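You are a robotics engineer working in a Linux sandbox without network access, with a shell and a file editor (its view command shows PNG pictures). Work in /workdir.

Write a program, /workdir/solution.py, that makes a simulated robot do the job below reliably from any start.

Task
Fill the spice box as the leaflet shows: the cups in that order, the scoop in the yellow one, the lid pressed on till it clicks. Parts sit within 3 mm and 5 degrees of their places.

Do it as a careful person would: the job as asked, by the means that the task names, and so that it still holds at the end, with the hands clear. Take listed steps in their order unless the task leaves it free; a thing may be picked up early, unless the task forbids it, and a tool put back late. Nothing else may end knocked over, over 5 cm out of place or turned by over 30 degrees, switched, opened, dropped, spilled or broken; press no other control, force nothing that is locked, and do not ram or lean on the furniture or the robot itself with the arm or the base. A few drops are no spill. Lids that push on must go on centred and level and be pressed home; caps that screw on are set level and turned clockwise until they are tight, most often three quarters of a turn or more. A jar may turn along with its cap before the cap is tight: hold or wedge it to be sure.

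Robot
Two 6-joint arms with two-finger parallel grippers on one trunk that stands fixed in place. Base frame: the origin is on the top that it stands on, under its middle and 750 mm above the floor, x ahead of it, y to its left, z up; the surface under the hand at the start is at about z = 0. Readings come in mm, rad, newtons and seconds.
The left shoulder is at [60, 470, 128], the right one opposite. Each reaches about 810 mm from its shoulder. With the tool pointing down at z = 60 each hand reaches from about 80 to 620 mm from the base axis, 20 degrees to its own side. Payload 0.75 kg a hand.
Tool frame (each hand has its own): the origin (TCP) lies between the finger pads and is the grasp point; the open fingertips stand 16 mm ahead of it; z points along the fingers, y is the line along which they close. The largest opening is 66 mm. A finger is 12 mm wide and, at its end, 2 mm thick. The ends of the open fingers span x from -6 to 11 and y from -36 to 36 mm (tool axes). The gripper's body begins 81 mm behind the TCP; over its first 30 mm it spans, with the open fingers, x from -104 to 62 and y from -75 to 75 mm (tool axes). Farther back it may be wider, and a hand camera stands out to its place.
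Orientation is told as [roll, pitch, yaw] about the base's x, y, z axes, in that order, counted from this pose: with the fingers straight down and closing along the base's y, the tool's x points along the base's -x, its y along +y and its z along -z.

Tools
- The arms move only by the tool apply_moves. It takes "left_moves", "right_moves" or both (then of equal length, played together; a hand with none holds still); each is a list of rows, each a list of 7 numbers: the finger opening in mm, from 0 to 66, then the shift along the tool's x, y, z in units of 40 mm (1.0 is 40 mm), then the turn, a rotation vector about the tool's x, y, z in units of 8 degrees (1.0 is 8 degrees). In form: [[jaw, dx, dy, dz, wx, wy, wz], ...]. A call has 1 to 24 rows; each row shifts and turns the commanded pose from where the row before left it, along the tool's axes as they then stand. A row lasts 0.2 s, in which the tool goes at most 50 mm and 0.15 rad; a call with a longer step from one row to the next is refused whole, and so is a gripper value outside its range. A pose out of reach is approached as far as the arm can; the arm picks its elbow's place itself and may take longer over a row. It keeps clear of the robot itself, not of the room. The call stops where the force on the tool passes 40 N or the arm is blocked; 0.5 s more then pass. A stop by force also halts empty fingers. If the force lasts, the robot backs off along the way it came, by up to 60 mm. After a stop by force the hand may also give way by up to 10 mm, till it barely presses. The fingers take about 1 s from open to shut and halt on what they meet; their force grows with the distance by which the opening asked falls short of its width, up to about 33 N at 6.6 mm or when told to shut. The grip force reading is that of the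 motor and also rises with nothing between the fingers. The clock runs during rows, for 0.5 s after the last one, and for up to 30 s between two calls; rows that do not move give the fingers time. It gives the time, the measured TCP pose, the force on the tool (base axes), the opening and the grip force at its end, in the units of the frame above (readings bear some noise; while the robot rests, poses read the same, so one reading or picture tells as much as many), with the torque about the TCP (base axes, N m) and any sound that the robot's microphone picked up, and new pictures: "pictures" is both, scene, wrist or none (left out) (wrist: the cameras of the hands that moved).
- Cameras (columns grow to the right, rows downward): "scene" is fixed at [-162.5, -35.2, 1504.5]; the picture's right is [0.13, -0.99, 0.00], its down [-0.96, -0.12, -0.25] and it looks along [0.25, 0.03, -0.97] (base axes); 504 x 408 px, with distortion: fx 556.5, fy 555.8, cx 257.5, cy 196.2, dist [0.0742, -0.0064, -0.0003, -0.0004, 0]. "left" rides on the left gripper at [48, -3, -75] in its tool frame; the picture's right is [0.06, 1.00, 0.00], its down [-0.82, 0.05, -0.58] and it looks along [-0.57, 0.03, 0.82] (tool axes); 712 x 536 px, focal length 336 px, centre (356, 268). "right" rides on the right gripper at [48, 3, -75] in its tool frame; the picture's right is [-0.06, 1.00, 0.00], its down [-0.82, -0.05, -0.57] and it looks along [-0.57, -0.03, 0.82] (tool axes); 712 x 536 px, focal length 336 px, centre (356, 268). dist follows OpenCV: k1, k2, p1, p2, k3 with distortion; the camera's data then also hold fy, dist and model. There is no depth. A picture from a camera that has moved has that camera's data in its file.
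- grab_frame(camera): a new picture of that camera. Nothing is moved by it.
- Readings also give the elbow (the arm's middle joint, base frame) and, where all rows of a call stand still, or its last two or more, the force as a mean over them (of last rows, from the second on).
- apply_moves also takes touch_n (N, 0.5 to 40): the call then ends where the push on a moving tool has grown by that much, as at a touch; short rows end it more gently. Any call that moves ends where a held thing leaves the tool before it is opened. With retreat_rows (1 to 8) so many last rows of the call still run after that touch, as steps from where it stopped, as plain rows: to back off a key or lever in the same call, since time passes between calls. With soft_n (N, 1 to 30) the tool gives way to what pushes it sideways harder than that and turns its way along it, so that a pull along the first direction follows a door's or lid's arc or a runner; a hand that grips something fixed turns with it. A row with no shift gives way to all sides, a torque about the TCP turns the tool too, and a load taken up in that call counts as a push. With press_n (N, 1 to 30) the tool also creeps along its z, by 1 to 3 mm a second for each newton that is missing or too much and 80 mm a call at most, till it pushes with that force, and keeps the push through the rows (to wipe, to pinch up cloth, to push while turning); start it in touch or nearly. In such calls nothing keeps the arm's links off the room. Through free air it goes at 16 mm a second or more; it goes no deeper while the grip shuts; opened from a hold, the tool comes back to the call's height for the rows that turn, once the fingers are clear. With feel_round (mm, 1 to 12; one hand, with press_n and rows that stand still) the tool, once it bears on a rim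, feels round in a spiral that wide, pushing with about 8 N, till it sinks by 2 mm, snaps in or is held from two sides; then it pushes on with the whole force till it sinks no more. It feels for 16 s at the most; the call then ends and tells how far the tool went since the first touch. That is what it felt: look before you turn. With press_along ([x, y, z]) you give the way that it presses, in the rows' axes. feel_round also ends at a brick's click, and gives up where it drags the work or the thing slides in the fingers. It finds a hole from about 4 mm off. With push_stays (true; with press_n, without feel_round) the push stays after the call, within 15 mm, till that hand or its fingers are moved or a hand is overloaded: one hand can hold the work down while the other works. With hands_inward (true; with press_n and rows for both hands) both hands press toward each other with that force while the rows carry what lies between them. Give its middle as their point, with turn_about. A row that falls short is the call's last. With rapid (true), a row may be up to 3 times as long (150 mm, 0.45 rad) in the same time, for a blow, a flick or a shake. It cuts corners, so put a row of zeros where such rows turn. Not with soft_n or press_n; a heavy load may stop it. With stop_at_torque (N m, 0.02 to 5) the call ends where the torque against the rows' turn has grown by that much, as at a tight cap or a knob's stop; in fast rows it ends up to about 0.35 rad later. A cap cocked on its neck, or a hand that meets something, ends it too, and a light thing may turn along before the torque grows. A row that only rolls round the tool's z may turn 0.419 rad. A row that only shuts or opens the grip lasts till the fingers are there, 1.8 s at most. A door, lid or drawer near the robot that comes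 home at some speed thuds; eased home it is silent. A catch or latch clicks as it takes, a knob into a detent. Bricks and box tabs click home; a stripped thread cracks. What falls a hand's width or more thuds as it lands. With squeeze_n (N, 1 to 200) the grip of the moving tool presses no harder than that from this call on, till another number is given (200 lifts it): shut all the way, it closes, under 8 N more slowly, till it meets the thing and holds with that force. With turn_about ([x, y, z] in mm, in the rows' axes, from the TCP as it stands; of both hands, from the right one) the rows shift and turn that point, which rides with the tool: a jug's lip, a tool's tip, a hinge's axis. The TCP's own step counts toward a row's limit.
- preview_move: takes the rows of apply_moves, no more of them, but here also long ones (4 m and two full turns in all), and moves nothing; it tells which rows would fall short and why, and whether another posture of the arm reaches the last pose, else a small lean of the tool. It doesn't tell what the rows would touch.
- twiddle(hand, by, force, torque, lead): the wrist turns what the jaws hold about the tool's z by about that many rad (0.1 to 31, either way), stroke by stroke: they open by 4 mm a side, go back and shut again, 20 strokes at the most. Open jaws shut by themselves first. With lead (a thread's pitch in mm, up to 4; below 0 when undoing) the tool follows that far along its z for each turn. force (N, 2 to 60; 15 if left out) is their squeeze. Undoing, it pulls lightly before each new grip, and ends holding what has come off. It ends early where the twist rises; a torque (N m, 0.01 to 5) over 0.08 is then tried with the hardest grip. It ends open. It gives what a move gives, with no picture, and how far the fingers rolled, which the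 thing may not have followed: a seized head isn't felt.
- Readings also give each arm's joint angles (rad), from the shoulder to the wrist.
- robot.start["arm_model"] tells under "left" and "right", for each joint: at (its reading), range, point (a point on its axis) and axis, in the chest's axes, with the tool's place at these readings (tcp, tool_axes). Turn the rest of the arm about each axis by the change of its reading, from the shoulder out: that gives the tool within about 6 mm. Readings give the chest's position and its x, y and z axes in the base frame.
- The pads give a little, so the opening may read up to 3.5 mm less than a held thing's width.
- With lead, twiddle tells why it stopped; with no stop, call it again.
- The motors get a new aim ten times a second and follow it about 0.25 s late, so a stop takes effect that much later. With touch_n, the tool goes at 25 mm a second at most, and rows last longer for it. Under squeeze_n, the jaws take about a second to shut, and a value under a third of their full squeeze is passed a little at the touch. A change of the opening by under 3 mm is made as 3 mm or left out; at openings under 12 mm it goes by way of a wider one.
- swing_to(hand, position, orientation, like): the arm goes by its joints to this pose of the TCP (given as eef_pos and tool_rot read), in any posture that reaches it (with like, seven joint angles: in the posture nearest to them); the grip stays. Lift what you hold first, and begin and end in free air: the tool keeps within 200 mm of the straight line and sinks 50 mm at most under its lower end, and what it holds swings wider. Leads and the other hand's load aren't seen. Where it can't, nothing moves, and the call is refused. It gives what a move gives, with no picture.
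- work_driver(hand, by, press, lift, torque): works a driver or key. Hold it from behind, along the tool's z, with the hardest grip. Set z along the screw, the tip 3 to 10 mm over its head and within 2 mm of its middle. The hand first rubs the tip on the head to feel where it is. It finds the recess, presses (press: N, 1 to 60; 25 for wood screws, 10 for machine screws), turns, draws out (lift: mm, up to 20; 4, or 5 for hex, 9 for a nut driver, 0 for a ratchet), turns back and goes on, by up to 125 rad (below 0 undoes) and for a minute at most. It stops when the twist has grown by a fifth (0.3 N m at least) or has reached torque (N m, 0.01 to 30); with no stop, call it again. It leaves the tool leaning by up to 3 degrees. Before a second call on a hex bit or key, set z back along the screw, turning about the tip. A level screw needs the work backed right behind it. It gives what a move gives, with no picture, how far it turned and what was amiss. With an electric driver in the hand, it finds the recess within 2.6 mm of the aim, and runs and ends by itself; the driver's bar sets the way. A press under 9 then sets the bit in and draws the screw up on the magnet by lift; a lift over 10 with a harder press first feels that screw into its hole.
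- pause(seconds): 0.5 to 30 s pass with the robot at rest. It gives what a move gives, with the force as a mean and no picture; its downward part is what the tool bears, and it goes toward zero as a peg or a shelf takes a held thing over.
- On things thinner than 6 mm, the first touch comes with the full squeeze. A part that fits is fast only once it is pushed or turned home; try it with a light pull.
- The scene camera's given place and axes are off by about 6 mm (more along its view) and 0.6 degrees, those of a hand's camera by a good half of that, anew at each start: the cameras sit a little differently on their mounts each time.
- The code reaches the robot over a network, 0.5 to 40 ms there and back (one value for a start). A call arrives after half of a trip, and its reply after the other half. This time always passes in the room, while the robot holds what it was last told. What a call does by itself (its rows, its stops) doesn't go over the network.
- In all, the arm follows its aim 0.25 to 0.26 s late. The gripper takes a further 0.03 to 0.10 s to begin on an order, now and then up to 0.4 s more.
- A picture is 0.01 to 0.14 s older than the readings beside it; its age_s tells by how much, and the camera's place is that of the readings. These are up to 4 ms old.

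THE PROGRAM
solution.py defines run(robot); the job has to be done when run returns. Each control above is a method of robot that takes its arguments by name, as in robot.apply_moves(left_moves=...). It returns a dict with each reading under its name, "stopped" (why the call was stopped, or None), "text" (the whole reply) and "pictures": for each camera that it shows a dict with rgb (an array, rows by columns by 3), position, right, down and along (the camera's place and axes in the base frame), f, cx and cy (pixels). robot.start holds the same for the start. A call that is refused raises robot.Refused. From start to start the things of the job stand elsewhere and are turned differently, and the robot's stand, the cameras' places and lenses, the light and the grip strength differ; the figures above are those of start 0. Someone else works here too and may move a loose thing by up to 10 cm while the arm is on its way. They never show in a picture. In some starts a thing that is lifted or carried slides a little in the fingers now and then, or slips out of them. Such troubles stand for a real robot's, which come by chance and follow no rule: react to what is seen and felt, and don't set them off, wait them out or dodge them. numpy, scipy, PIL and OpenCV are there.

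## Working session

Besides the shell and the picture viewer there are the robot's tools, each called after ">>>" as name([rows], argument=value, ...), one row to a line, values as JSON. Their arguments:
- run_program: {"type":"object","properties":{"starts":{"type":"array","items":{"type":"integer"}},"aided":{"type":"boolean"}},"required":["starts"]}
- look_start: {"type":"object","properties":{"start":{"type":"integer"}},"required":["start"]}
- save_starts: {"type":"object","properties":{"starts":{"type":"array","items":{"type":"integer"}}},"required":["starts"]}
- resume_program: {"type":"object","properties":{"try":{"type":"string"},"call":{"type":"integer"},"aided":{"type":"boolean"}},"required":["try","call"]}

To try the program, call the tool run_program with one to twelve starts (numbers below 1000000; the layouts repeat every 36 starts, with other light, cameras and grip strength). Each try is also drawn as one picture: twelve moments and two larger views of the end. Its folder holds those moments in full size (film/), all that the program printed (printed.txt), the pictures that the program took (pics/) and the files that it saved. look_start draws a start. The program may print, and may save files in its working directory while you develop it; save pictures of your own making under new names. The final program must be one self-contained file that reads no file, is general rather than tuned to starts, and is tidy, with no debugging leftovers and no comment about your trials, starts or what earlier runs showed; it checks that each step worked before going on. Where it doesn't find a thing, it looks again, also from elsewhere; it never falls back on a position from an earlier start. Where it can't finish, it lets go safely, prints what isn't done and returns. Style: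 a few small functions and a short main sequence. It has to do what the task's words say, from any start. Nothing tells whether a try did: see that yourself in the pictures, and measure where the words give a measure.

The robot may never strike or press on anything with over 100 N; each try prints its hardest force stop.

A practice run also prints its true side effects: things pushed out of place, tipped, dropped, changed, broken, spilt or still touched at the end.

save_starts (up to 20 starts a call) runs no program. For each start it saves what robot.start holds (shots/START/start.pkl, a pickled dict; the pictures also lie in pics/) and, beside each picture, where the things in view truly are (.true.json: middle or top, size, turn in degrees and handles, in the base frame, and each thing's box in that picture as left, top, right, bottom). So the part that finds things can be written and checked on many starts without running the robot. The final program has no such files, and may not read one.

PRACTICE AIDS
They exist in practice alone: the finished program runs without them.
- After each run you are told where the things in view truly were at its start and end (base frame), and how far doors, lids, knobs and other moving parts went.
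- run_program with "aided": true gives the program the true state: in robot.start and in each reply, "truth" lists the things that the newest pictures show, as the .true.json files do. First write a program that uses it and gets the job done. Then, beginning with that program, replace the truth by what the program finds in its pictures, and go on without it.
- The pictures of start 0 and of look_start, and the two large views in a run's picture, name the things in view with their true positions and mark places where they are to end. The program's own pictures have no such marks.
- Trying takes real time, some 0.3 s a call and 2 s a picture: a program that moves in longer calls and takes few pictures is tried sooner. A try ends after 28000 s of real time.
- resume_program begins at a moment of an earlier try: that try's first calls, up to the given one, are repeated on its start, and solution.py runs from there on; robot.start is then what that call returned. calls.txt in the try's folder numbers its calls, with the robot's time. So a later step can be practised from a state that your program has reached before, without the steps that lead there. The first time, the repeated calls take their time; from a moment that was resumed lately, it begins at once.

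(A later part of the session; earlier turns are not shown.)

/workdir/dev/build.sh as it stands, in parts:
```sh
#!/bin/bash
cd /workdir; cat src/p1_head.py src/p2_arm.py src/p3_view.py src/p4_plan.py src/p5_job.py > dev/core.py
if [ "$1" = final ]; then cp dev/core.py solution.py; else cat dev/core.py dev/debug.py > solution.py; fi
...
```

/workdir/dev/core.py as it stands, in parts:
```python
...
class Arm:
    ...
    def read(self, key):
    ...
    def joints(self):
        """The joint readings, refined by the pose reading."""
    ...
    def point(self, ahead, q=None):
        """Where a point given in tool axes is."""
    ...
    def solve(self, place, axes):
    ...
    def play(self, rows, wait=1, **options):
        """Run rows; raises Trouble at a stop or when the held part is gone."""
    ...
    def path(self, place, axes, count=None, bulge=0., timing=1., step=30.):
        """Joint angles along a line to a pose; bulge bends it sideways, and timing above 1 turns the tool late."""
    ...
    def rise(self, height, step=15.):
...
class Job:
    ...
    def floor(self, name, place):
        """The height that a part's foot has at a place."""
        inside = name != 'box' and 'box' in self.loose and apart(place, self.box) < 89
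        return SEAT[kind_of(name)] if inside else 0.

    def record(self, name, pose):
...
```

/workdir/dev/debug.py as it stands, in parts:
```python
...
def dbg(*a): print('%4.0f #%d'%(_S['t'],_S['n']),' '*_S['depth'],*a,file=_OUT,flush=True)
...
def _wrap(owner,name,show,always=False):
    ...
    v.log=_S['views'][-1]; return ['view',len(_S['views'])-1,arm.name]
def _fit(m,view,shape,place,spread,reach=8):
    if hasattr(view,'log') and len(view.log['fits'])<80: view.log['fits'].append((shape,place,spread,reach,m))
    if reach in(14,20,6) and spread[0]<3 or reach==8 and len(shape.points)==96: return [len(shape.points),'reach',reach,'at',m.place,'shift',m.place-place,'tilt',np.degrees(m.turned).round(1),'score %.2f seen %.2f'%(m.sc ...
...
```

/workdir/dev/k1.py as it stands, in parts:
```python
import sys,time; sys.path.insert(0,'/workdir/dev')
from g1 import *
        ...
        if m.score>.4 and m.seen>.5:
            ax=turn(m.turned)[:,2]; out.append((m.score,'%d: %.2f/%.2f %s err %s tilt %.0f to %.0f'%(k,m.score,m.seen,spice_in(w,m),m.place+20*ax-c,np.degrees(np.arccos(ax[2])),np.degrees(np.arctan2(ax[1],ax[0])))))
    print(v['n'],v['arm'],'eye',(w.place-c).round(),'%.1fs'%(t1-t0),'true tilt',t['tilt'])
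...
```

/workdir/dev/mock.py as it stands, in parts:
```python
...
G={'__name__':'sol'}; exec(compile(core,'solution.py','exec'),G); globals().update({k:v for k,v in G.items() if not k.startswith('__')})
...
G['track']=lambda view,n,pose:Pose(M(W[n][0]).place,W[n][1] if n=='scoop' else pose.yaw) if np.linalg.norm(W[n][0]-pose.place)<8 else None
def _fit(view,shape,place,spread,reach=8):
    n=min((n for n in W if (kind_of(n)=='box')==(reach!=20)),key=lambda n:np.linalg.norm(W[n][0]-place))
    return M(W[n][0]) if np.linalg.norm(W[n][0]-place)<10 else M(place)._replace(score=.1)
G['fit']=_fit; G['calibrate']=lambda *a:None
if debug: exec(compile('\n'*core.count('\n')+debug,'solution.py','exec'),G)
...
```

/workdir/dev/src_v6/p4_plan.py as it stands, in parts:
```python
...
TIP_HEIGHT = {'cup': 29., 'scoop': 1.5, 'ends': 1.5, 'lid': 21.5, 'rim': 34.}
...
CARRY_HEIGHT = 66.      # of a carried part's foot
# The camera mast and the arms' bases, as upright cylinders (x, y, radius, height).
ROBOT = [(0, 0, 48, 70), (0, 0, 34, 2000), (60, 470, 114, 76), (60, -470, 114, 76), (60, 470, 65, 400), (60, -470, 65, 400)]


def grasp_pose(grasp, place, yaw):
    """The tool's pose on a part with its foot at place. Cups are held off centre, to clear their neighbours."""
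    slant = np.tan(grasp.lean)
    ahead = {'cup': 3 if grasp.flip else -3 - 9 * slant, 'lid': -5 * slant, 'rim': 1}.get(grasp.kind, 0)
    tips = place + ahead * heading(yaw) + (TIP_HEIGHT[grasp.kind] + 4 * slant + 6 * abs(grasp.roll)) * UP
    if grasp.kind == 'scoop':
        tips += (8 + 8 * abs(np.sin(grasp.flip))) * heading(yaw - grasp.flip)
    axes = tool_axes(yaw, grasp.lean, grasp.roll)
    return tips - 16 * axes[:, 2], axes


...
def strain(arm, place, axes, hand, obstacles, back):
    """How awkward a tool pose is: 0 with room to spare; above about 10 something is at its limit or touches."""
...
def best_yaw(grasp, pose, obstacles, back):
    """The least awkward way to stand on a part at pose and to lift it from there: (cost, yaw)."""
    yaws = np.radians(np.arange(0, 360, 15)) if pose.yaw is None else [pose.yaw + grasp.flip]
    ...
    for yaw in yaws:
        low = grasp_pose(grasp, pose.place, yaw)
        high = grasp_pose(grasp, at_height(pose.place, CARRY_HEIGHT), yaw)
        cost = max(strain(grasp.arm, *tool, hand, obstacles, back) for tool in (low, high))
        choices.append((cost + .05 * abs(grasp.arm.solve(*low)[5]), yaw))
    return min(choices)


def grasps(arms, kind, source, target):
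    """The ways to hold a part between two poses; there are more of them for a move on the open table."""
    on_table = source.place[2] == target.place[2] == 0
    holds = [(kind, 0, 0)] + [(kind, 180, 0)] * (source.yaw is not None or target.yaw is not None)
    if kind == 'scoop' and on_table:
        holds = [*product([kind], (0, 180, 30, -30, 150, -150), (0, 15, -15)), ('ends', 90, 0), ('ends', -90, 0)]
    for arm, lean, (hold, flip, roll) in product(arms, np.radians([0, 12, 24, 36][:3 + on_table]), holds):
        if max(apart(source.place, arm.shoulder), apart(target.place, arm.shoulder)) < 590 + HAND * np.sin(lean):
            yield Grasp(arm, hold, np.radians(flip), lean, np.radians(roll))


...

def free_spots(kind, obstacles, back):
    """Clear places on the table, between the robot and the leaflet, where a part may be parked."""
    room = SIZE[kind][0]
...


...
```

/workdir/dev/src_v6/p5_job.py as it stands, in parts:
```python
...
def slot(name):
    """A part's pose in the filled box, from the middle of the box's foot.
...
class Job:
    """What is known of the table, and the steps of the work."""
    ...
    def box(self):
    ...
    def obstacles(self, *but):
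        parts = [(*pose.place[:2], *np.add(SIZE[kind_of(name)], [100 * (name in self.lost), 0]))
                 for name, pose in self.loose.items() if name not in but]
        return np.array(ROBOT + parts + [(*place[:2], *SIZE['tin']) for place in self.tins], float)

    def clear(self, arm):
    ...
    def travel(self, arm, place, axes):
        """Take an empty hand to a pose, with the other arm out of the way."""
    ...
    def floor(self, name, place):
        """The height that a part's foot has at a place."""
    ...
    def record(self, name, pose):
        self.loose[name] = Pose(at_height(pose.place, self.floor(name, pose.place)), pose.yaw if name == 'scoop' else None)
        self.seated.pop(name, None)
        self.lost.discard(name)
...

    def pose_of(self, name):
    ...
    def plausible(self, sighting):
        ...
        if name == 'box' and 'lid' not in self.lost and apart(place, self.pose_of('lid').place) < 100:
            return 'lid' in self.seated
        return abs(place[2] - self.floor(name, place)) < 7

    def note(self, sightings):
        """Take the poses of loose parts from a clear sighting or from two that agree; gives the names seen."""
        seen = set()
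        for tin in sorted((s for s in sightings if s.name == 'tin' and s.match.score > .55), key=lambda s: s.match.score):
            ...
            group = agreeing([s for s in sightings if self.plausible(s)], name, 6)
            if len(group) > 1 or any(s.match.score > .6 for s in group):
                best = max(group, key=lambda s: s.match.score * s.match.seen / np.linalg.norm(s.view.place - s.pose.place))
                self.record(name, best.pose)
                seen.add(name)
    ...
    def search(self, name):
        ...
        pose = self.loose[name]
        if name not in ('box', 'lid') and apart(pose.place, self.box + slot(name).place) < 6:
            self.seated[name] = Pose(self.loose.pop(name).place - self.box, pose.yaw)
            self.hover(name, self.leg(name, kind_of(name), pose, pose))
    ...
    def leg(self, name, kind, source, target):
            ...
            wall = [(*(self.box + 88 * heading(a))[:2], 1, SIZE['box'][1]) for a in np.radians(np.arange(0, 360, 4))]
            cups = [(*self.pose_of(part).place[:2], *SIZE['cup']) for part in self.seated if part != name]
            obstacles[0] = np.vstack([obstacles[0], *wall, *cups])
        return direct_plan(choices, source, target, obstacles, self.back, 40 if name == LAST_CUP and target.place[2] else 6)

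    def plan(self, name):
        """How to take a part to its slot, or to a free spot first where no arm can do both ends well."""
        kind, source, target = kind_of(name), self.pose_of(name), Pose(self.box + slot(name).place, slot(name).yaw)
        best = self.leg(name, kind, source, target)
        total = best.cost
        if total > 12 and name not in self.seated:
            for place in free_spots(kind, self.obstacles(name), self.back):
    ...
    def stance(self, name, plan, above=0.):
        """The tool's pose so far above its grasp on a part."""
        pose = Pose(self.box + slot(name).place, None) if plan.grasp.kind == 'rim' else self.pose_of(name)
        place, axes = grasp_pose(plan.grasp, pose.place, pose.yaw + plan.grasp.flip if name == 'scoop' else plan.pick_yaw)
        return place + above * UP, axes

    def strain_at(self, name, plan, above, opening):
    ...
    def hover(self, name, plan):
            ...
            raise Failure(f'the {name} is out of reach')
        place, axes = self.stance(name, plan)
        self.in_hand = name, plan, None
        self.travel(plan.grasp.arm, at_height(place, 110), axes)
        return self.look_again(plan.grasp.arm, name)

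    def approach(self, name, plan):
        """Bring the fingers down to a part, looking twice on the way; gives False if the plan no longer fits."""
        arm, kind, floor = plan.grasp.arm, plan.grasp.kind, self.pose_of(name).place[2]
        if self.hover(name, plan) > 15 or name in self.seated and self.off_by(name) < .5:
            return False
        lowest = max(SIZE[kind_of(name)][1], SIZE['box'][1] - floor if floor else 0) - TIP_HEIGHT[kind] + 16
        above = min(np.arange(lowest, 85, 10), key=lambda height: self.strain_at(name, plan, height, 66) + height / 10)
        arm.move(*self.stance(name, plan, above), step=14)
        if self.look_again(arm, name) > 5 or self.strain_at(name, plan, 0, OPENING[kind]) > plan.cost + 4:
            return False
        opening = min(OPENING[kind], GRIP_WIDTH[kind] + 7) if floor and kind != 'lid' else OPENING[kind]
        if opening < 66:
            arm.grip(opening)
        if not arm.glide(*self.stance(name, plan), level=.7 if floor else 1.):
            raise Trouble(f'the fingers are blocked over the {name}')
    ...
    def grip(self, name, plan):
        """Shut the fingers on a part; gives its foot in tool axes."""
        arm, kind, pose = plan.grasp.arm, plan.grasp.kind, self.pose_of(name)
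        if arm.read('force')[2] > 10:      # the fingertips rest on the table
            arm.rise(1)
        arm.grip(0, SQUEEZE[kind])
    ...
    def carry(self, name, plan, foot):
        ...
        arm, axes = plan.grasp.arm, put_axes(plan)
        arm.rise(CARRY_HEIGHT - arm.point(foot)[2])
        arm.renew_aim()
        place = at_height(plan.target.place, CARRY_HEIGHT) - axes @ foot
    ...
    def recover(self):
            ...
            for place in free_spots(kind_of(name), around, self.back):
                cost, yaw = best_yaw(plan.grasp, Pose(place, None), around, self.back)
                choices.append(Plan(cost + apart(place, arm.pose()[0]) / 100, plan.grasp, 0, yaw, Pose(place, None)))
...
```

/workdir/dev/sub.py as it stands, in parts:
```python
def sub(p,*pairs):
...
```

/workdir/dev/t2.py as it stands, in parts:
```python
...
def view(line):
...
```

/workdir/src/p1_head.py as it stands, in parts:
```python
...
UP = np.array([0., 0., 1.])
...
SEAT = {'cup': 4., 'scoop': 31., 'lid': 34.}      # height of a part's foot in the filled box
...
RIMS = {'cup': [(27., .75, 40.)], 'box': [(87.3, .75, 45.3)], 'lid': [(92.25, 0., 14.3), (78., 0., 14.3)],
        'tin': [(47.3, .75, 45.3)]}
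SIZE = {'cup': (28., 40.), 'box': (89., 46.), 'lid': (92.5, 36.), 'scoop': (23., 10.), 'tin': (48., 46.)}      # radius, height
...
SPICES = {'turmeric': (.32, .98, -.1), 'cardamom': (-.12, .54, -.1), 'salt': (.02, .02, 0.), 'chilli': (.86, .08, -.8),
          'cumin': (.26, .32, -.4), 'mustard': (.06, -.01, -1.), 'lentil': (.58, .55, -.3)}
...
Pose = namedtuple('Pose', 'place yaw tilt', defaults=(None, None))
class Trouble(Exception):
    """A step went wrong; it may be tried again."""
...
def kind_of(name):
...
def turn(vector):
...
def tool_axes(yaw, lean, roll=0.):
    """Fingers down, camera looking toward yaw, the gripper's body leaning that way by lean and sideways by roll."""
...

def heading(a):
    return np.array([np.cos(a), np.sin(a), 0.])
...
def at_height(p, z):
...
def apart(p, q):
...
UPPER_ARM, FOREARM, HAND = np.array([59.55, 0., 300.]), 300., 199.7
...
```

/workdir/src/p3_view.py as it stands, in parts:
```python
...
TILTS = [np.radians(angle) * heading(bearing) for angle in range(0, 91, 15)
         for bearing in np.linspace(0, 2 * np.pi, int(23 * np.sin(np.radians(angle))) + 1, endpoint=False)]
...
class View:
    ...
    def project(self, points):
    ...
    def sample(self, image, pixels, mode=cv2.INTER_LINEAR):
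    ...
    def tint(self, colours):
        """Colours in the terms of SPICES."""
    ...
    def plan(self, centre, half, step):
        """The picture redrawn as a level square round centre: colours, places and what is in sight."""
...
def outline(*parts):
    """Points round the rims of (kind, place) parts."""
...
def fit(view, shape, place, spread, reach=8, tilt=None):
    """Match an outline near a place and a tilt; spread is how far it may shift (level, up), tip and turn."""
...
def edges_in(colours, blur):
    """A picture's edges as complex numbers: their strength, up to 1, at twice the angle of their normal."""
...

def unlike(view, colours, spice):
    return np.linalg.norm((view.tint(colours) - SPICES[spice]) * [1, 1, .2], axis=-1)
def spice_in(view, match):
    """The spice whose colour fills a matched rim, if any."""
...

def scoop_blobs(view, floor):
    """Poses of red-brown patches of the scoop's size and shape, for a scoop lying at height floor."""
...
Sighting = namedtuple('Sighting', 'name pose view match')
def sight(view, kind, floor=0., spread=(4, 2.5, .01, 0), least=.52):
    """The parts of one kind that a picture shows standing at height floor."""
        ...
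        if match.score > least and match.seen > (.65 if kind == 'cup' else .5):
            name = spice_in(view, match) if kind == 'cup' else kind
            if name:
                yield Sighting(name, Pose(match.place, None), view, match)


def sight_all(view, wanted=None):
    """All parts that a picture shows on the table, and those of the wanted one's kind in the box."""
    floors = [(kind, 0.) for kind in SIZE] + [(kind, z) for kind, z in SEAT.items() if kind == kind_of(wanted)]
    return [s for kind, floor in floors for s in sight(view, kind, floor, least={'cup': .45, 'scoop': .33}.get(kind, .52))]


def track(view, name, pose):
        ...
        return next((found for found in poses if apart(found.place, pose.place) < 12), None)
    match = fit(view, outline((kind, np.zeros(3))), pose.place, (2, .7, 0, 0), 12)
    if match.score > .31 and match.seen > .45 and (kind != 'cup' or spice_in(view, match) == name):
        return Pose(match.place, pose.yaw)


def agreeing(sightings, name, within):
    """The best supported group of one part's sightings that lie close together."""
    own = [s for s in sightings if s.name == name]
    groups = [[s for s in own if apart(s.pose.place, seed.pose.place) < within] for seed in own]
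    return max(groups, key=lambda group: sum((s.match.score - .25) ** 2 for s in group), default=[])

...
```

```bash
cd /workdir; python3 - <<'E'
import sys,re; sys.path.insert(0,'/workdir/dev')
from sub import sub
s=open('src/p3_view.py').read()
a=s.index('def unlike('); b=s.index('def scoop_blobs(')
s=s[:a]+'''def spices(view, colours):
    """For each colour, the name of the spice that it is like, or ''."""
    unlike = np.linalg.norm((view.tint(colours)[..., None, :] - list(SPICES.values())) * [1, 1, .2], axis=-1)
    return np.where(unlike.min(-1) < .25, np.array(list(SPICES))[unlike.argmin(-1)], '')


def name_of(view, kind, match):
    """The name of a matched part; a cup has that of the spice whose colour fills its rim, if any."""
    if kind != 'cup':
        return kind
    middle = view.project(match.place + 40 * turn(match.turned)[:, 2])
    inside = middle + (match.pixels - middle) * np.linspace(.2, .8, 5)[:, None, None]
    return str(spices(view, np.median(view.sample(view.rgb, inside).reshape(-1, 3), axis=0)))


def askew_poses(view, name):
    """The poses, at any tilt and height, in which a cup's or the lid's rim lies best on the picture's edges."""
    radius, _, height = RIMS[kind_of(name)][0]
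    ring = radius * np.array([heading(a) for a in np.linspace(0, 2 * np.pi, 20, endpoint=False)])
    edges, found = edges_in(view.rgb, .7) * view.free, []
    busy = cv2.blur(np.abs(edges), (int(3 * radius),) * 2)
    edges = cv2.GaussianBlur(np.dstack([edges.real, edges.imag]), (0, 0), radius / 20)
    for z in (30, 55, 80):
        drop = view.place[2] - z
        colours, places, seen = view.plan(at_height(view.place + .3 * drop * view.axes[:, 2], z), drop, radius / 9)
        seen &= view.sample(busy, view.project(places)) > 2 / radius
        middles = places[seen & ((spices(view, cv2.blur(colours, (3, 3))) == name) | (name == 'lid'))]
        toward = (view.place - middles) / np.linalg.norm(view.place - middles, axis=1, keepdims=True)
        for tilt in TILTS:
            axes = turn(tilt)
            facing = middles[toward @ axes[:, 2] > .45]
            if len(facing) and radius * slant(axes) < z:
                pixels = view.project(facing[:, None] + ring @ axes.T)
                normals = (np.roll(pixels, 1, 1) - np.roll(pixels, -1, 1)) @ [1, -1j]
                match = (view.sample(edges, pixels) @ [1, -1j] * normals ** 2 / np.abs(normals) ** 2).real.mean(1)
                found.append((match.max(), Pose(facing[match.argmax()] - height * axes[:, 2], None, tilt)))
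    return [pose for _, pose in sorted(found, key=lambda item: -item[0])[:20]]


'''+s[b:]
open('src/p3_view.py','w').write(s)
sub('p1_head.py',
"""def heading(a):""",
"""def slant(axes):
    \"\"\"The sine of the angle by which these axes' z is off the vertical.\"\"\"
    return np.hypot(*axes[:2, 2])


def heading(a):""")
sub('p3_view.py',
"""            name = spice_in(view, match) if kind == 'cup' else kind
            if name:
                yield Sighting(name, Pose(match.place, None), view, match)


def sight_all(view, wanted=None):
    \"\"\"All parts that a picture shows on the table, and those of the wanted one's kind in the box.\"\"\"
    floors = [(kind, 0.) for kind in SIZE] + [(kind, z) for kind, z in SEAT.items() if kind == kind_of(wanted)]
    return [s for kind, floor in floors for s in sight(view, kind, floor, least={'cup': .45, 'scoop': .33}.get(kind, .52))]
""",
"""            yield Sighting(name_of(view, kind, match), Pose(match.place), view, match)


def sight_askew(view, name):
    \"\"\"The poses that a picture allows for a cup or the lid that has come to rest anyhow; most of them are wrong.\"\"\"
    kind = kind_of(name)
    for pose in askew_poses(view, name):
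        match = fit(view, outline((kind, np.zeros(3))), pose.place, (5, 9, .12, 0), 7 if kind == 'cup' else 14, pose.tilt)
        if match.score > .5 and match.seen > .55 and name_of(view, kind, match) == name:
            yield Sighting(name, Pose(match.place, None, match.turned), view, match)


def sight_all(view, wanted=None):
    \"\"\"All parts that a picture shows standing on the table, and the wanted one wherever it may have fallen.\"\"\"
    floors = [(kind, 0.) for kind in SIZE] + [(kind, z) for kind, z in SEAT.items() if kind == kind_of(wanted)]
    found = [s for kind, floor in floors for s in sight(view, kind, floor, least={'cup': .45, 'scoop': .33}.get(kind, .52))]
    return found + (list(sight_askew(view, wanted)) if kind_of(wanted) in ('cup', 'lid') else [])
""",
"""    match = fit(view, outline((kind, np.zeros(3))), pose.place, (2, .7, 0, 0), 12)
    if match.score > .31 and match.seen > .45 and (kind != 'cup' or spice_in(view, match) == name):
        return Pose(match.place, pose.yaw)
""",
"""    askew = pose.tilt is not None
    match = fit(view, outline((kind, np.zeros(3))), pose.place, (2, 2, .03, 0) if askew else (2, .7, 0, 0), 12, pose.tilt)
    if match.score > .31 and match.seen > .45 and name_of(view, kind, match) == name:
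        return Pose(match.place, pose.yaw, match.turned if askew else None)
""",
"""    \"\"\"The best supported group of one part's sightings that lie close together.\"\"\"
    own = [s for s in sightings if s.name == name]
    groups = [[s for s in own if apart(s.pose.place, seed.pose.place) < within] for seed in own]
""",
"""    \"\"\"The best supported group of one part's sightings, one from each picture, that lie close together.\"\"\"
    def alike(pose, other):
        return apart(pose.place, other.place) < within and turn(pose.tilt)[:, 2] @ turn(other.tilt)[:, 2] > .98

    own = sorted((s for s in sightings if s.name == name), key=lambda s: (s.pose.tilt is None, s.match.score))
    groups = [list({s.view: s for s in own if alike(s.pose, seed.pose)}.values()) for seed in own]
""")
sub('p4_plan.py',
"""def grasp_pose(grasp, place, yaw):
    \"\"\"The tool's pose on a part with its foot at place. Cups are held off centre, to clear their neighbours.\"\"\"
    slant = np.tan(grasp.lean)
    ahead = {'cup': 3 if grasp.flip else -3 - 9 * slant, 'lid': -5 * slant, 'rim': 1}.get(grasp.kind, 0)
    tips = place + ahead * heading(yaw) + (TIP_HEIGHT[grasp.kind] + 4 * slant + 6 * abs(grasp.roll)) * UP
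    if grasp.kind == 'scoop':
        tips += (8 + 8 * abs(np.sin(grasp.flip))) * heading(yaw - grasp.flip)
    axes = tool_axes(yaw, grasp.lean, grasp.roll)
    return tips - 16 * axes[:, 2], axes
""",
"""def bounds(kind, pose):
    \"\"\"The upright cylinder (x, y, radius, height) that a thing fits into.\"\"\"
    (radius, height), axes = SIZE[kind], turn(pose.tilt)
    middle, top = pose.place + height / 2 * axes[:, 2], pose.place + height * axes[:, 2]
    return np.array([*middle[:2], radius + height / 2 * slant(axes), top[2] + radius * slant(axes)])


def grasp_pose(grasp, pose, yaw):
    \"\"\"The tool's pose on a part. Cups are held off centre, to clear their neighbours.\"\"\"
    slope = np.tan(grasp.lean)
    ahead = {'cup': 3 if grasp.flip else -3 - 9 * slope, 'lid': -5 * slope, 'rim': 1}.get(grasp.kind, 0)
    tips = ahead * heading(yaw) + (TIP_HEIGHT[grasp.kind] + 4 * slope + 6 * abs(grasp.roll)) * UP
    if grasp.kind == 'scoop':
        tips += (8 + 8 * abs(np.sin(grasp.flip))) * heading(yaw - grasp.flip)
    axes = turn(pose.tilt) @ tool_axes(yaw, grasp.lean, grasp.roll)
    return pose.place + turn(pose.tilt) @ tips - 16 * axes[:, 2], axes
""",
"""        low = grasp_pose(grasp, pose.place, yaw)
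        high = grasp_pose(grasp, at_height(pose.place, CARRY_HEIGHT), yaw)
        cost = max(strain(grasp.arm, *tool, hand, obstacles, back) for tool in (low, high))
        choices.append((cost + .05 * abs(grasp.arm.solve(*low)[5]), yaw))
""",
"""        place, axes = grasp_pose(grasp, pose, yaw)
        cost = max(strain(grasp.arm, place + up * UP, axes, hand, obstacles, back) for up in (0, CARRY_HEIGHT - pose.place[2]))
        if pose.tilt is not None:      # the fingers have to come down on either side of it
            cost += 300 * axes[2, 1] ** 2 + 12 * (1 + axes[2, 2])
        choices.append((cost + .05 * abs(grasp.arm.solve(place, axes)[5]), yaw))
""",
"""    \"\"\"The ways to hold a part between two poses; there are more of them for a move on the open table.\"\"\"
    on_table = source.place[2] == target.place[2] == 0
""",
"""    \"\"\"The ways to hold a part between two poses; there are more of them on the open table and for a part askew.\"\"\"
    on_table, askew = source.place[2] == target.place[2] == 0, source.tilt is not None
""",
"""    for arm, lean, (hold, flip, roll) in product(arms, np.radians([0, 12, 24, 36][:3 + on_table]), holds):
        if max(apart(source.place, arm.shoulder), apart(target.place, arm.shoulder)) < 590 + HAND * np.sin(lean):
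""",
"""    for arm, lean, (hold, flip, roll) in product(arms, np.radians(12) * np.arange(3 + on_table + 2 * askew), holds):
        reach = 590 + HAND * np.sin(lean)
        if apart(source.place, arm.shoulder) < reach + HAND * askew and apart(target.place, arm.shoulder) < reach:
""",
"Pose(place, None)" if False else "def free_spots(kind, obstacles, back):","def free_spots(kind, obstacles, back):")
sub('p5_job.py',
"""        parts = [(*pose.place[:2], *np.add(SIZE[kind_of(name)], [100 * (name in self.lost), 0]))
                 for name, pose in self.loose.items() if name not in but]
        return np.array(ROBOT + parts + [(*place[:2], *SIZE['tin']) for place in self.tins], float)
""",
"""        parts = [bounds(kind_of(name), pose) + [0, 0, 100 * (name in self.lost), 0]
                 for name, pose in self.loose.items() if name not in but]
        return np.array(ROBOT + parts + [bounds('tin', Pose(place)) for place in self.tins], float)
""",
"""        self.loose[name] = Pose(at_height(pose.place, self.floor(name, pose.place)), pose.yaw if name == 'scoop' else None)
""",
"""        level = Pose(at_height(pose.place, self.floor(name, pose.place)), pose.yaw if name == 'scoop' else None)
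        self.loose[name] = level if pose.tilt is None else pose
""",
"""            return 'lid' in self.seated
        return abs""",
"""            return 'lid' in self.seated
        if sighting.pose.tilt is not None:
            return -7 < place[2] - SIZE[kind_of(name)][0] * slant(turn(sighting.pose.tilt)) < SIZE['box'][1] + 7
        return abs""",
"""        \"\"\"Take the poses of loose parts from a clear sighting or from two that agree; gives the names seen.\"\"\"
""",
"""        \"\"\"Take the poses of loose parts from two pictures that agree, or one clear one of the table; gives their names.\"\"\"
""",
"""            if len(group) > 1 or any(s.match.score > .6 for s in group):
                best = max(group, key=lambda s: s.match.score * s.match.seen / np.linalg.norm(s.view.place - s.pose.place))
""",
"""            level = [s for s in group if s.pose.tilt is None]
            if len(group) > 1 or any(s.match.score > .6 and not self.floor(name, s.pose.place) for s in level):
                best = max(level or group, key=lambda s: s.match.score * s.match.seen / apart(s.view.place - s.pose.place))
""".replace("apart(s.view.place - s.pose.place)","np.linalg.norm(s.view.place - s.pose.place)"),
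"""        if name not in ('box', 'lid') and apart(pose.place, self.box + slot(name).place) < 6:
""",
"""        if name not in ('box', 'lid') and pose.tilt is None and apart(pose.place, self.box + slot(name).place) < 6:
""",
"""            cups = [(*self.pose_of(part).place[:2], *SIZE['cup']) for part in self.seated if part != name]
            obstacles[0] = np.vstack([obstacles[0], *wall, *cups])
""",
"""            cups = [bounds('cup', self.pose_of(part)) for part in self.seated if part != name]
            obstacles[0] = np.vstack([obstacles[0], *wall, *cups, TABLE])
""",
"""        \"\"\"How to take a part to its slot, or to a free spot first where no arm can do both ends well.\"\"\"
""",
"""        \"\"\"How to take a part to its slot, or to a free spot first if it lies askew or no arm can do both ends well.\"\"\"
""",
"""        total = best.cost
""","""        total = best.cost if source.tilt is None else np.inf
""",
"""        \"\"\"The tool's pose so far above its grasp on a part.\"\"\"
""",
"""        \"\"\"The tool's pose so far above its grasp on a part, and out to the side that the part is tilted to.\"\"\"
""",
"""        place, axes = grasp_pose(plan.grasp, pose.place, pose.yaw + plan.grasp.flip if name == 'scoop' else plan.pick_yaw)
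        return place + above * UP, axes
""",
"""        place, axes = grasp_pose(plan.grasp, pose, pose.yaw + plan.grasp.flip if name == 'scoop' else plan.pick_yaw)
        return place + above * at_height(.7 * turn(pose.tilt)[:, 2], 1), axes
""",
"""        place, axes = self.stance(name, plan)
        self.in_hand = name, plan, None
        self.travel(plan.grasp.arm, at_height(place, 110), axes)
""",
"""        self.in_hand = name, plan, None
        self.travel(plan.grasp.arm, *self.stance(name, plan, max(110 - self.stance(name, plan)[0][2], 40)))
""",
"""        arm, kind, floor = plan.grasp.arm, plan.grasp.kind, self.pose_of(name).place[2]
""",
"""        arm, kind, pose = plan.grasp.arm, plan.grasp.kind, self.pose_of(name)
        in_box = pose.tilt is None and pose.place[2] > 0
""",
"""        lowest = max(SIZE[kind_of(name)][1], SIZE['box'][1] - floor if floor else 0) - TIP_HEIGHT[kind] + 16
        above = min(np.arange(lowest, 85, 10), key=lambda height: self.strain_at(name, plan, height, 66) + height / 10)
""",
"""        lowest = max(bounds(kind_of(name), pose)[3], SIZE['box'][1] * in_box) + 32 - self.stance(name, plan)[0][2]
        above = min(lowest + np.arange(0, 60, 10), key=lambda height: self.strain_at(name, plan, height, 66) + height / 10)
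""",
"if floor and kind != 'lid' else","if in_box and kind != 'lid' else",
"level=.7 if floor else 1.","level=.7 if in_box else 1.",
"""        arm.rise(CARRY_HEIGHT - arm.point(foot)[2])
""",
"""        arm.rise(CARRY_HEIGHT + SIZE[kind_of(name)][0] * slant(arm.pose()[1] @ axes.T) - arm.point(foot)[2])
""")
sub('p4_plan.py',"""# The camera mast and the arms' bases, as upright cylinders (x, y, radius, height).
""","""# The table, and the camera mast and the arms' bases, as upright cylinders (x, y, radius, height).
TABLE = (0, 0, 2000, 0)
""")
for f in('p3_view.py','p4_plan.py','p5_job.py'):
    s=open('src/'+f).read(); s=re.sub(r'Pose\(((?:[^(),]|\([^()]*\))+), None\)',r'Pose(\1)',s); open('src/'+f,'w').write(s)
E
cat >> dev/debug.py <<'E'


DROP=0.
if DROP:
    _carry=Job.carry; _dropped=set()
    def _carry_drop(self,name,plan,foot):
        arm=plan.grasp.arm
        if 'rng' not in _S: _S['rng']=np.random.default_rng(int(abs(self.arms[0].errors[:3].sum())*1e7))
        rng=_S['rng']
        if name in _dropped or not plan.target.place[2] or rng.random()>DROP or name in NODROP: _dropped.add(name); return _carry(self,name,plan,foot)
        _dropped.add(name); play=arm.play; count=[0]
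        def dropping(rows,wait=1,**o):
            count[0]+=1
            if count[0]<2: return play(rows,wait,**o)
            del arm.play
            steps=np.linalg.norm(np.array(rows)[:,1:4],axis=1)*40; left=steps[::-1].cumsum()[::-1]
            d=rng.uniform(0,110) if rng.random()<.7 else rng.uniform(0,left[0]); k=int(np.argmin(abs(left-d)))
            rows=rows[:k]+[[66.]+r[1:] for r in rows[k:k+3]]; arm.held_width=None; arm.opening=66.; dbg('DROP',name,'with %.0f to go at %.0f mm/s'%(left[k],steps[k]*5))
            play(rows); arm.opening=0; arm.aim,arm.aim_sure=arm.joints(),False
            raise Trouble('test drop')
        arm.play=dropping; _carry(self,name,plan,foot)
    Job.carry=_carry_drop; NODROP=()
    _wrap(Job,'search',lambda r,j,n:[n,j.pose_of(n).place.round(1),None if j.pose_of(n).tilt is None else np.degrees(j.pose_of(n).tilt).round(),'TRUE',_S['truth'].get(n)])
E
dev/build.sh; sed -i 's/spice_in(w,m)/name_of(w,"cup",m)/' dev/k1.py; (python3 dev/k1.py 027_start115 mustard 282 > /tmp/a.txt &  python3 dev/k1.py 027_start113 salt 210 > /tmp/b.txt; wait); grep -A2 eye /tmp/a.txt | grep -v '^--'| head -30;  grep -A2 eye /tmp/b.txt | grep -v '^--'| head -30
```

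```text
1227 dev/core.py
long 871 132
287 left eye [-153.   92.  297.] 0.8s true tilt 37
      1: 0.77/1.00 mustard err [ 1.2 -1.  -5.1] tilt 37 to -59
      0: 0.63/1.00 mustard err [  4.4  -2.9 -10.6] tilt 36 to -60
291 left eye [109. 178. 274.] 0.4s true tilt 37
      1: 0.79/1.00 mustard err [-2.  -0.1 -1.7] tilt 37 to -60
      2: 0.60/1.00 mustard err [  2.5 -32.2  11.8] tilt 98 to 92
299 right eye [-155. -146.  299.] 1.0s true tilt 37
      3: 0.77/1.00 mustard err [-1.6  1.4 -0.9] tilt 38 to -60
      0: 0.77/1.00 mustard err [-1.5  1.5 -1.1] tilt 38 to -60
308 right eye [ -32. -109.  274.] 0.6s true tilt 37
      11: 0.74/0.52 mustard err [-1.1  1.4 -1.7] tilt 36 to -60
      6: 0.74/0.54 mustard err [-1.4  1.5 -1.7] tilt 37 to -59
325 right eye [ -15. -207.  298.] 0.4s true tilt 37
      5: 0.50/1.00  err [285.5 -12.8 -15.6] tilt 6 to 79
      6: 0.47/1.00 salt err [ 246.9 -150.7   17.1] tilt 26 to -90
329 left eye [-90. 197. 297.] 0.6s true tilt 37
      16: 0.49/0.65 salt err [-29.5 -56.5  -2.1] tilt 68 to 171
      0: 0.44/0.69 salt err [-26.8 -74.5 -24.2] tilt 66 to 169
333 left eye [ 22. 315. 297.] 0.6s true tilt 37
345 right eye [ -95. -247.  298.] 1.0s true tilt 37
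      1: 0.74/0.58 mustard err [18.5  3.   3.8] tilt 66 to -144
      0: 0.73/0.58 mustard err [-0.5  2.6 -4.8] tilt 35 to -58
349 right eye [  27. -364.  298.] 0.9s true tilt 37
354 left eye [198. 380. 274.] 0.9s true tilt 37
      4: 0.42/1.00 cumin err [ 77.8 151.   -3.9] tilt 46 to 114
      6: 0.41/1.00 cumin err [ 77.5 150.7  -4.4] tilt 45 to 114
369 right eye [ 204. -428.  274.] 0.3s true tilt 37
214 right eye [ 106. -129.  259.] 4.0s true tilt 10
      3: 0.91/1.00 salt err [-0.4 -0.6  1.1] tilt 11 to -4
      0: 0.91/1.00 salt err [-5.1 12.7 10.1] tilt 62 to -60
221 right eye [-152.  -41.  279.] 5.0s true tilt 10
      0: 0.66/1.00 salt err [18.6  2.6 13.8] tilt 72 to -169
      4: 0.66/1.00 salt err [-1.4 -0.5  1. ] tilt 10 to -5
224 right eye [ 12.  -1. 128.] 1.5s true tilt 10
      5: 0.75/0.96 salt err [0.4 0.7 1.3] tilt 3 to -112
      0: 0.74/0.96 salt err [0.1 0.3 1.3] tilt 1 to -80
256 left eye [-154.  189.  287.] 5.4s true tilt 10
      18: 0.59/1.00 salt err [-2.7  1.4  0.9] tilt 9 to -15
      12: 0.59/1.00 salt err [-3.2  1.9  1.6] tilt 9 to -16
265 right eye [ -89. -148.  283.] 4.7s true tilt 10
      7: 0.72/0.73 salt err [-1.   0.3 -0.5] tilt 10 to -7
      11: 0.67/0.73 salt err [ 1.6  5.5 -8.2] tilt 9 to -21
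268 right eye [-207. -115.  280.] 4.8s true tilt 10
      6: 0.74/0.77 salt err [ 1.7  0.5 -2.9] tilt 10 to -2
      10: 0.74/0.77 salt err [ 1.7  0.5 -2.7] tilt 10 to -2
272 right eye [  21. -266.  281.] 5.1s true tilt 10
      0: 0.78/1.00 salt err [ 4.6 18.4 18.5] tilt 89 to -96
      4: 0.77/1.00 salt err [-0.8  0.4  0.1] tilt 10 to -5
275 right eye [-23.  -5. 117.] 1.1s true tilt 10
      1: 0.62/0.79 salt err [7.5 0.2 3.2] tilt 36 to -172
      0: 0.57/0.81 salt err [-3.3 -0.8  1.7] tilt 12 to -2
298 left eye [-32. 159. 262.] 3.7s true tilt 10
      18: 0.67/0.77 salt err [-3.   0.3  1.2] tilt 9 to -4
      19: 0.67/0.77 salt err [  5.9 -15.6  13.1] tilt 70 to 111
318 left eye [-12. 250. 287.] 5.3s true tilt 10
      8: 0.66/0.54 salt err [-2.5  1.7  2. ] tilt 9 to -7
      2: 0.52/0.60 salt err [  4.4 -24.8   9.9] tilt 89 to 98
```

```bash
cd /workdir; python3 - <<'E'
import sys,re; sys.path.insert(0,'/workdir/dev')
from sub import sub
sub('p3_view.py',
"""    busy = cv2.blur(np.abs(edges), (int(3 * radius),) * 2)
""","",
"""        seen &= view.sample(busy, view.project(places)) > 2 / radius
""","")
sub('p5_job.py',
"""        inside = name != 'box' and 'box' in self.loose and apart(place, self.box) < 89
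        return SEAT[kind_of(name)] if inside else 0.
""","""        inside = 'box' in self.loose and apart(place, self.box) < SIZE['box'][0]
        return SEAT.get(kind_of(name), 0.) * inside
""",
"""Take the poses of loose parts from two pictures that agree, or one clear one of the table; gives their names.""",
"""Take loose parts' poses from two pictures that agree, or a clear one of the table; gives their names.""")
s=open('dev/mock.py').read().replace("G['fit']=_fit;","G['sight_askew']=lambda *a:[]; G['fit']=_fit;").replace("def _fit(view,shape,place,spread,reach=8)","def _fit(view,shape,place,spread,reach=8,tilt=None)"); open('dev/mock.py','w').write(s)
s=open('dev/debug.py').read().replace("def _fit(m,view,shape,place,spread,reach=8)","def _fit(m,view,shape,place,spread,reach=8,tilt=None)"); open('dev/debug.py','w').write(s)
E
dev/build.sh; sed -n 869p dev/core.py; (python3 dev/mock.py 3 1 .3 &  python3 dev/mock.py 8 2 .3; wait) 2>&1 | tail -20
```

```text
1225 dev/core.py
long 869 132
                best = max(level or group, key=lambda s: s.match.score * s.match.seen / np.linalg.norm(s.view.place - s.pose.place))
turmeric: the held thing left the tool
salt: the held thing left the tool
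lid: the held thing left the tool
mock 3 t 549 worst 0.9
turmeric: the held thing left the tool
chilli: the held thing left the tool
lid: the held thing left the tool
mock 8 t 638 worst 0.6
```

```bash
cd /workdir; python3 - <<'E'
import sys,re; sys.path.insert(0,'/workdir/dev')
from sub import sub
sub('p5_job.py',
"""                best = max(level or group, key=lambda s: s.match.score * s.match.seen / np.linalg.norm(s.view.place - s.pose.place))
                self.record(name, best.pose)
""","""                self.record(name, max(level or group, key=clearness).pose)
""")
sub('p3_view.py',"""def agreeing(""","""def clearness(sighting):
    return sighting.match.score * sighting.match.seen / np.linalg.norm(sighting.view.place - sighting.pose.place)


def agreeing(""")
E
sed -i 's/^DROP=.*/DROP=.45/' dev/debug.py; dev/build.sh
```

```text
1228 dev/core.py
```

>>> run_program(starts=[113,115,120,122,123,124], aided=true)

```text
start 113: the program ran to its end; ended at 1148 s after 713 calls; force stops 0; side effects: none; picture: runs/028_start113/film.png
truly, at the start (base frame, mm): turmeric cup middle [292.0, 143.0, 20.0], turned 77.0 degrees; chilli cup middle [188.0, 292.0, 20.0], turned -130.0 degrees; salt cup middle [49.0, -324.0, 20.0], turned 24.0 degrees; cardamom cup middle [197.0, 155.0, 20.0], turned -175.0 degrees; lentil cup middle [394.0, 140.0, 20.0], turned 154.0 degrees; mustard cup middle [161.0, 74.0, 20.0], turned 105.0 degrees; cumin cup middle [433.0, 248.0, 20.0], turned 54.0 degrees; spice scoop middle [211.0, -173.0, 5.0], turned -102.0 degrees; spice box lid middle [365.0, -283.0, 18.0], turned -88.0 degrees; spice box middle [310.0, -25.0, 23.0], turned -90.0 degrees; spice box leaflet middle [584.0, -25.0, 133.0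], turned -90.0 degrees
truly, at the end (base frame, mm): turmeric cup middle [309.0, -27.0, 24.0], turned -12.0 degrees; chilli cup middle [366.0, -26.0, 24.0], turned -70.0 degrees; salt cup middle [338.0, -77.0, 24.0], turned 63.0 degrees; cardamom cup middle [280.0, -78.0, 24.0], turned -30.0 degrees; lentil cup middle [252.0, -27.0, 24.0], turned -151.0 degrees; mustard cup middle [279.0, 22.0, 24.0], turned 133.0 degrees; cumin cup middle [337.0, 23.0, 24.0], turned 95.0 degrees; spice scoop middle [308.0, -27.0, 36.0], turned -90.0 degrees; spice box lid middle [309.0, -27.0, 52.0], turned -57.0 degrees; pan lid middle [570.0, 435.0, 106.0], turned -94.0 degrees; stew tin middle [361.0, -550.0, 23.0], turned -90.0 degrees; clear tub middle [570.0, 435.0, 50.0], turned -94.0 degrees; rice tin middle [231.0, -540.0, 23.0], turned -90.0 degrees; tiffin lid middle [483.0, -605.0, 18.0], turned -90.0 degrees; dal tin middle [376.0, -680.0, 23.0], turned -90.0 degrees; tiffin carrier middle [237.0, -680.0, 70.0], turned -90.0 degrees
turmeric: test drop
chilli: test drop
cumin: test drop
lentil: test drop
lentil: the turmeric is not in its place
scoop: test drop

start 115: the program ran to its end; ended at 1066 s after 656 calls; force stops 0; side effects: none; picture: runs/028_start115/film.png
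truly, at the start (base frame, mm): turmeric cup middle [115.0, -197.0, 20.0], turned -109.0 degrees; chilli cup middle [137.0, 12.0, 20.0], turned 110.0 degrees; salt cup middle [179.0, -327.0, 20.0], turned 128.0 degrees; cardamom cup middle [115.0, 121.0, 20.0], turned -37.0 degrees; lentil cup middle [331.0, 148.0, 20.0], turned -172.0 degrees; mustard cup middle [154.0, 292.0, 20.0], turned -30.0 degrees; cumin cup middle [327.0, 338.0, 20.0], turned 116.0 degrees; spice scoop middle [272.0, -443.0, 5.0], turned -132.0 degrees; spice box lid middle [357.0, -236.0, 18.0], turned -92.0 degrees; spice box middle [311.0, -25.0, 23.0], turned -90.0 degrees; spice box leaflet middle [586.0, 28.0, 133.0], turned -90.0 degrees; rice tin middle [231.0, -540.0, 23.0], turned -90.0 degrees; pan lid middle [570.0, 435.0, 106.0], turned -94.0 degrees; stew tin middle [361.0, -550.0, 23.0], turned -90.0 degrees; clear tub middle [570.0, 435.0, 50.0], turned -94.0 degrees
truly, at the end (base frame, mm): turmeric cup middle [308.0, -35.0, 24.0], turned -122.0 degrees; chilli cup middle [366.0, -35.0, 24.0], turned -137.0 degrees; salt cup middle [336.0, -84.0, 24.0], turned -117.0 degrees; cardamom cup middle [279.0, -84.0, 24.0], turned -66.0 degrees; lentil cup middle [250.0, -35.0, 24.0], turned -127.0 degrees; mustard cup middle [279.0, 15.0, 24.0], turned -177.0 degrees; cumin cup middle [336.0, 15.0, 24.0], turned 37.0 degrees; spice scoop middle [308.0, -36.0, 36.0], turned -90.0 degrees; spice box lid middle [308.0, -35.0, 52.0], turned -119.0 degrees; pan lid middle [570.0, 435.0, 106.0], turned -94.0 degrees; stew tin middle [361.0, -550.0, 23.0], turned -90.0 degrees; clear tub middle [570.0, 435.0, 50.0], turned -94.0 degrees; rice tin middle [231.0, -540.0, 23.0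], turned -90.0 degrees; tiffin lid middle [483.0, -605.0, 18.0], turned -90.0 degrees; dal tin middle [376.0, -680.0, 23.0], turned -90.0 degrees; tiffin carrier middle [237.0, -680.0, 70.0], turned -90.0 degrees
cardamom: test drop
cardamom: the fingers are blocked over the cardamom
cardamom: the fingers are blocked over the cardamom
cardamom: the fingers are blocked over the cardamom
cardamom: the fingers are blocked over the cardamom
cardamom: the fingers are blocked over the cardamom
cardamom: the fingers are blocked over the cardamom
cardamom: stopped in row 8 (right hand): the held thing left the tool; the commanded pose is now the measured one
mustard: test drop
lid: test drop

start 120: the program ran to its end; ended at 858 s after 535 calls; force stops 0; side effects: none; picture: runs/028_start120/film.png
truly, at the start (base frame, mm): turmeric cup middle [174.0, -104.0, 20.0], turned 23.0 degrees; chilli cup middle [215.0, 393.0, 20.0], turned 143.0 degrees; salt cup middle [133.0, -251.0, 20.0], turned 10.0 degrees; cardamom cup middle [402.0, 385.0, 20.0], turned 149.0 degrees; lentil cup middle [333.0, 262.0, 20.0], turned 104.0 degrees; mustard cup middle [163.0, 186.0, 20.0], turned 77.0 degrees; cumin cup middle [119.0, 5.0, 20.0], turned 68.0 degrees; spice scoop middle [319.0, -329.0, 5.0], turned 43.0 degrees; spice box lid middle [386.0, -160.0, 18.0], turned -90.0 degrees; spice box middle [310.0, 75.0, 23.0], turned -90.0 degrees; spice box leaflet middle [584.0, 75.0, 133.0], turned -90.0 degrees; rice tin middle [231.0, -440.0, 23.0], turned -90.0 degrees; stew tin middle [361.0, -450.0, 23.0], turned -90.0 degrees
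truly, at the end (base frame, mm): turmeric cup middle [310.0, 70.0, 24.0], turned 143.0 degrees; chilli cup middle [368.0, 71.0, 24.0], turned -42.0 degrees; salt cup middle [338.0, 21.0, 24.0], turned -112.0 degrees; cardamom cup middle [281.0, 21.0, 24.0], turned 179.0 degrees; lentil cup middle [252.0, 71.0, 24.0], turned 134.0 degrees; mustard cup middle [282.0, 120.0, 24.0], turned 125.0 degrees; cumin cup middle [339.0, 122.0, 24.0], turned -12.0 degrees; spice scoop middle [309.0, 72.0, 36.0], turned -89.0 degrees; spice box lid middle [310.0, 71.0, 52.0], turned 136.0 degrees; stew tin middle [361.0, -450.0, 23.0], turned -90.0 degrees; pan lid middle [570.0, 535.0, 106.0], turned -94.0 degrees; tiffin lid middle [483.0, -505.0, 18.0], turned -90.0 degrees; dal tin middle [376.0, -580.0, 23.0], turned -90.0 degrees; rice tin middle [231.0, -440.0, 23.0], turned -90.0 degrees; clear tub middle [570.0, 535.0, 50.0], turned -94.0 degrees; tiffin carrier middle [237.0, -580.0, 70.0], turned -90.0 degrees
cardamom: test drop
chilli: test drop
mustard: test drop
scoop: test drop

start 122: the program ran to its end; ended at 485 s after 222 calls; force stops 0; side effects: none; picture: runs/028_start122/film.png
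truly, at the start (base frame, mm): turmeric cup middle [398.0, -348.0, 20.0], turned 180.0 degrees; chilli cup middle [275.0, 312.0, 20.0], turned -178.0 degrees; salt cup middle [116.0, -59.0, 20.0], turned -6.0 degrees; cardamom cup middle [225.0, -126.0, 20.0], turned -169.0 degrees; lentil cup middle [432.0, 252.0, 20.0], turned -19.0 degrees; mustard cup middle [159.0, 124.0, 20.0], turned -12.0 degrees; cumin cup middle [252.0, 202.0, 20.0], turned 84.0 degrees; spice scoop middle [147.0, -252.0, 5.0], turned 6.0 degrees; spice box lid middle [385.0, -210.0, 18.0], turned -90.0 degrees; spice box middle [310.0, 25.0, 23.0], turned -90.0 degrees; spice box leaflet middle [584.0, 25.0, 133.0], turned -90.0 degrees; stew tin middle [361.0, -500.0, 23.0], turned -90.0 degrees; rice tin middle [231.0, -490.0, 23.0], turned -90.0 degrees; tiffin lid middle [483.0, -555.0, 18.0], turned -90.0 degrees
truly, at the end (base frame, mm): turmeric cup middle [313.0, 14.0, 32.0], turned -166.0 degrees; chilli cup middle [275.0, 312.0, 20.0], turned -178.0 degrees; salt cup middle [116.0, -59.0, 20.0], turned -6.0 degrees; cardamom cup middle [225.0, -126.0, 20.0], turned -169.0 degrees; lentil cup middle [432.0, 252.0, 20.0], turned -19.0 degrees; mustard cup middle [159.0, 124.0, 20.0], turned -12.0 degrees; cumin cup middle [252.0, 202.0, 20.0], turned 84.0 degrees; spice scoop middle [147.0, -252.0, 5.0], turned 6.0 degrees; spice box lid middle [385.0, -210.0, 18.0], turned -90.0 degrees; pan lid middle [570.0, 485.0, 106.0], turned -94.0 degrees; stew tin middle [361.0, -500.0, 23.0], turned -90.0 degrees; clear tub middle [570.0, 485.0, 50.0], turned -94.0 degrees; tiffin lid middle [483.0, -555.0, 18.0], turned -90.0 degrees; rice tin middle [231.0, -490.0, 23.0], turned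 -90.0 degrees; dal tin middle [376.0, -630.0, 23.0], turned -90.0 degrees
turmeric: test drop
Stopped: the turmeric is nowhere to be seen. Not done: turmeric, cardamom, salt, chilli, cumin, mustard, lentil, scoop, lid.

start 123: the program ran to its end; ended at 838 s after 367 calls; force stops 0; side effects: none; picture: runs/028_start123/film.png
truly, at the start (base frame, mm): turmeric cup middle [411.0, -443.0, 20.0], turned 32.0 degrees; chilli cup middle [413.0, 219.0, 20.0], turned 23.0 degrees; salt cup middle [258.0, -405.0, 20.0], turned -12.0 degrees; cardamom cup middle [128.0, 11.0, 20.0], turned -142.0 degrees; lentil cup middle [397.0, 130.0, 20.0], turned 9.0 degrees; mustard cup middle [240.0, 291.0, 20.0], turned 122.0 degrees; cumin cup middle [168.0, 97.0, 20.0], turned 171.0 degrees; spice scoop middle [71.0, -103.0, 5.0], turned -54.0 degrees; spice box lid middle [342.0, -250.0, 18.0], turned -88.0 degrees; spice box middle [311.0, -25.0, 23.0], turned -90.0 degrees; spice box leaflet middle [584.0, -25.0, 133.0], turned -90.0 degrees; stew tin middle [361.0, -550.0, 23.0], turned -90.0 degrees; rice tin middle [231.0, -540.0, 23.0], turned -90.0 degrees; tiffin lid middle [483.0, -605.0, 18.0], turned -90.0 degrees; dal tin middle [376.0, -680.0, 23.0], turned -90.0 degrees; tiffin carrier middle [237.0, -680.0, 70.0], turned -90.0 degrees
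truly, at the end (base frame, mm): turmeric cup middle [312.0, -35.0, 24.0], turned 61.0 degrees; chilli cup middle [413.0, 219.0, 20.0], turned 23.0 degrees; salt cup middle [191.0, -131.0, 28.0], turned -15.0 degrees; cardamom cup middle [284.0, -88.0, 24.0], turned -119.0 degrees; lentil cup middle [397.0, 130.0, 20.0], turned 9.0 degrees; mustard cup middle [240.0, 291.0, 20.0], turned 122.0 degrees; cumin cup middle [168.0, 97.0, 20.0], turned 171.0 degrees; spice scoop middle [71.0, -103.0, 5.0], turned -54.0 degrees; spice box lid middle [342.0, -251.0, 18.0], turned -88.0 degrees; pan lid middle [570.0, 435.0, 106.0], turned -94.0 degrees; stew tin middle [361.0, -550.0, 23.0], turned -90.0 degrees; clear tub middle [570.0, 435.0, 50.0], turned -94.0 degrees; rice tin middle [231.0, -540.0, 23.0], turned -90.0 degrees; tiffin lid middle [483.0, -605.0, 18.0], turned -90.0 degrees; dal tin middle [376.0, -680.0, 23.0], turned -90.0 degrees; tiffin carrier middle [237.0, -680.0, 70.0], turned -90.0 degrees
salt: test drop
salt: the cup is not as it should be in the fingers
Stopped: the salt is nowhere to be seen. Not done: salt, chilli, cumin, mustard, lentil, scoop, lid.

start 124: the program ran to its end; ended at 721 s after 374 calls; force stops 0; side effects: none; picture: runs/028_start124/film.png
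truly, at the start (base frame, mm): turmeric cup middle [25.0, -148.0, 20.0], turned 113.0 degrees; chilli cup middle [262.0, 278.0, 20.0], turned 45.0 degrees; salt cup middle [146.0, -131.0, 20.0], turned -147.0 degrees; cardamom cup middle [257.0, 138.0, 20.0], turned -107.0 degrees; lentil cup middle [368.0, 175.0, 20.0], turned -31.0 degrees; mustard cup middle [128.0, 266.0, 20.0], turned -160.0 degrees; cumin cup middle [133.0, 135.0, 20.0], turned 72.0 degrees; spice scoop middle [400.0, -427.0, 5.0], turned 64.0 degrees; spice box lid middle [333.0, -236.0, 18.0], turned -170.0 degrees; spice box middle [311.0, -25.0, 23.0], turned -90.0 degrees; spice box leaflet middle [564.0, -10.0, 133.0], turned -88.0 degrees; stew tin middle [361.0, -550.0, 23.0], turned -90.0 degrees; rice tin middle [231.0, -540.0, 23.0], turned -90.0 degrees
truly, at the end (base frame, mm): turmeric cup middle [307.0, -26.0, 24.0], turned -66.0 degrees; chilli cup middle [363.0, -13.0, 47.0], turned -88.0 degrees; salt cup middle [339.0, -74.0, 24.0], turned -92.0 degrees; cardamom cup middle [281.0, -75.0, 24.0], turned 21.0 degrees; lentil cup middle [368.0, 175.0, 20.0], turned -31.0 degrees; mustard cup middle [128.0, 266.0, 20.0], turned -160.0 degrees; cumin cup middle [133.0, 135.0, 20.0], turned 72.0 degrees; spice scoop middle [400.0, -427.0, 5.0], turned 64.0 degrees; spice box lid middle [333.0, -236.0, 18.0], turned -170.0 degrees; pan lid middle [570.0, 435.0, 106.0], turned -94.0 degrees; stew tin middle [361.0, -550.0, 23.0], turned -90.0 degrees; clear tub middle [570.0, 435.0, 50.0], turned -94.0 degrees; rice tin middle [231.0, -540.0, 23.0], turned -90.0 degrees; tiffin lid middle [483.0, -605.0, 18.0], turned -90.0 degrees; dal tin middle [376.0, -680.0, 23.0],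 turned -90.0 degrees; tiffin carrier middle [237.0, -680.0, 70.0], turned -90.0 degrees
turmeric: test drop
chilli: test drop
Stopped: the chilli is nowhere to be seen. Not done: chilli, cumin, mustard, lentil, scoop, lid.
```

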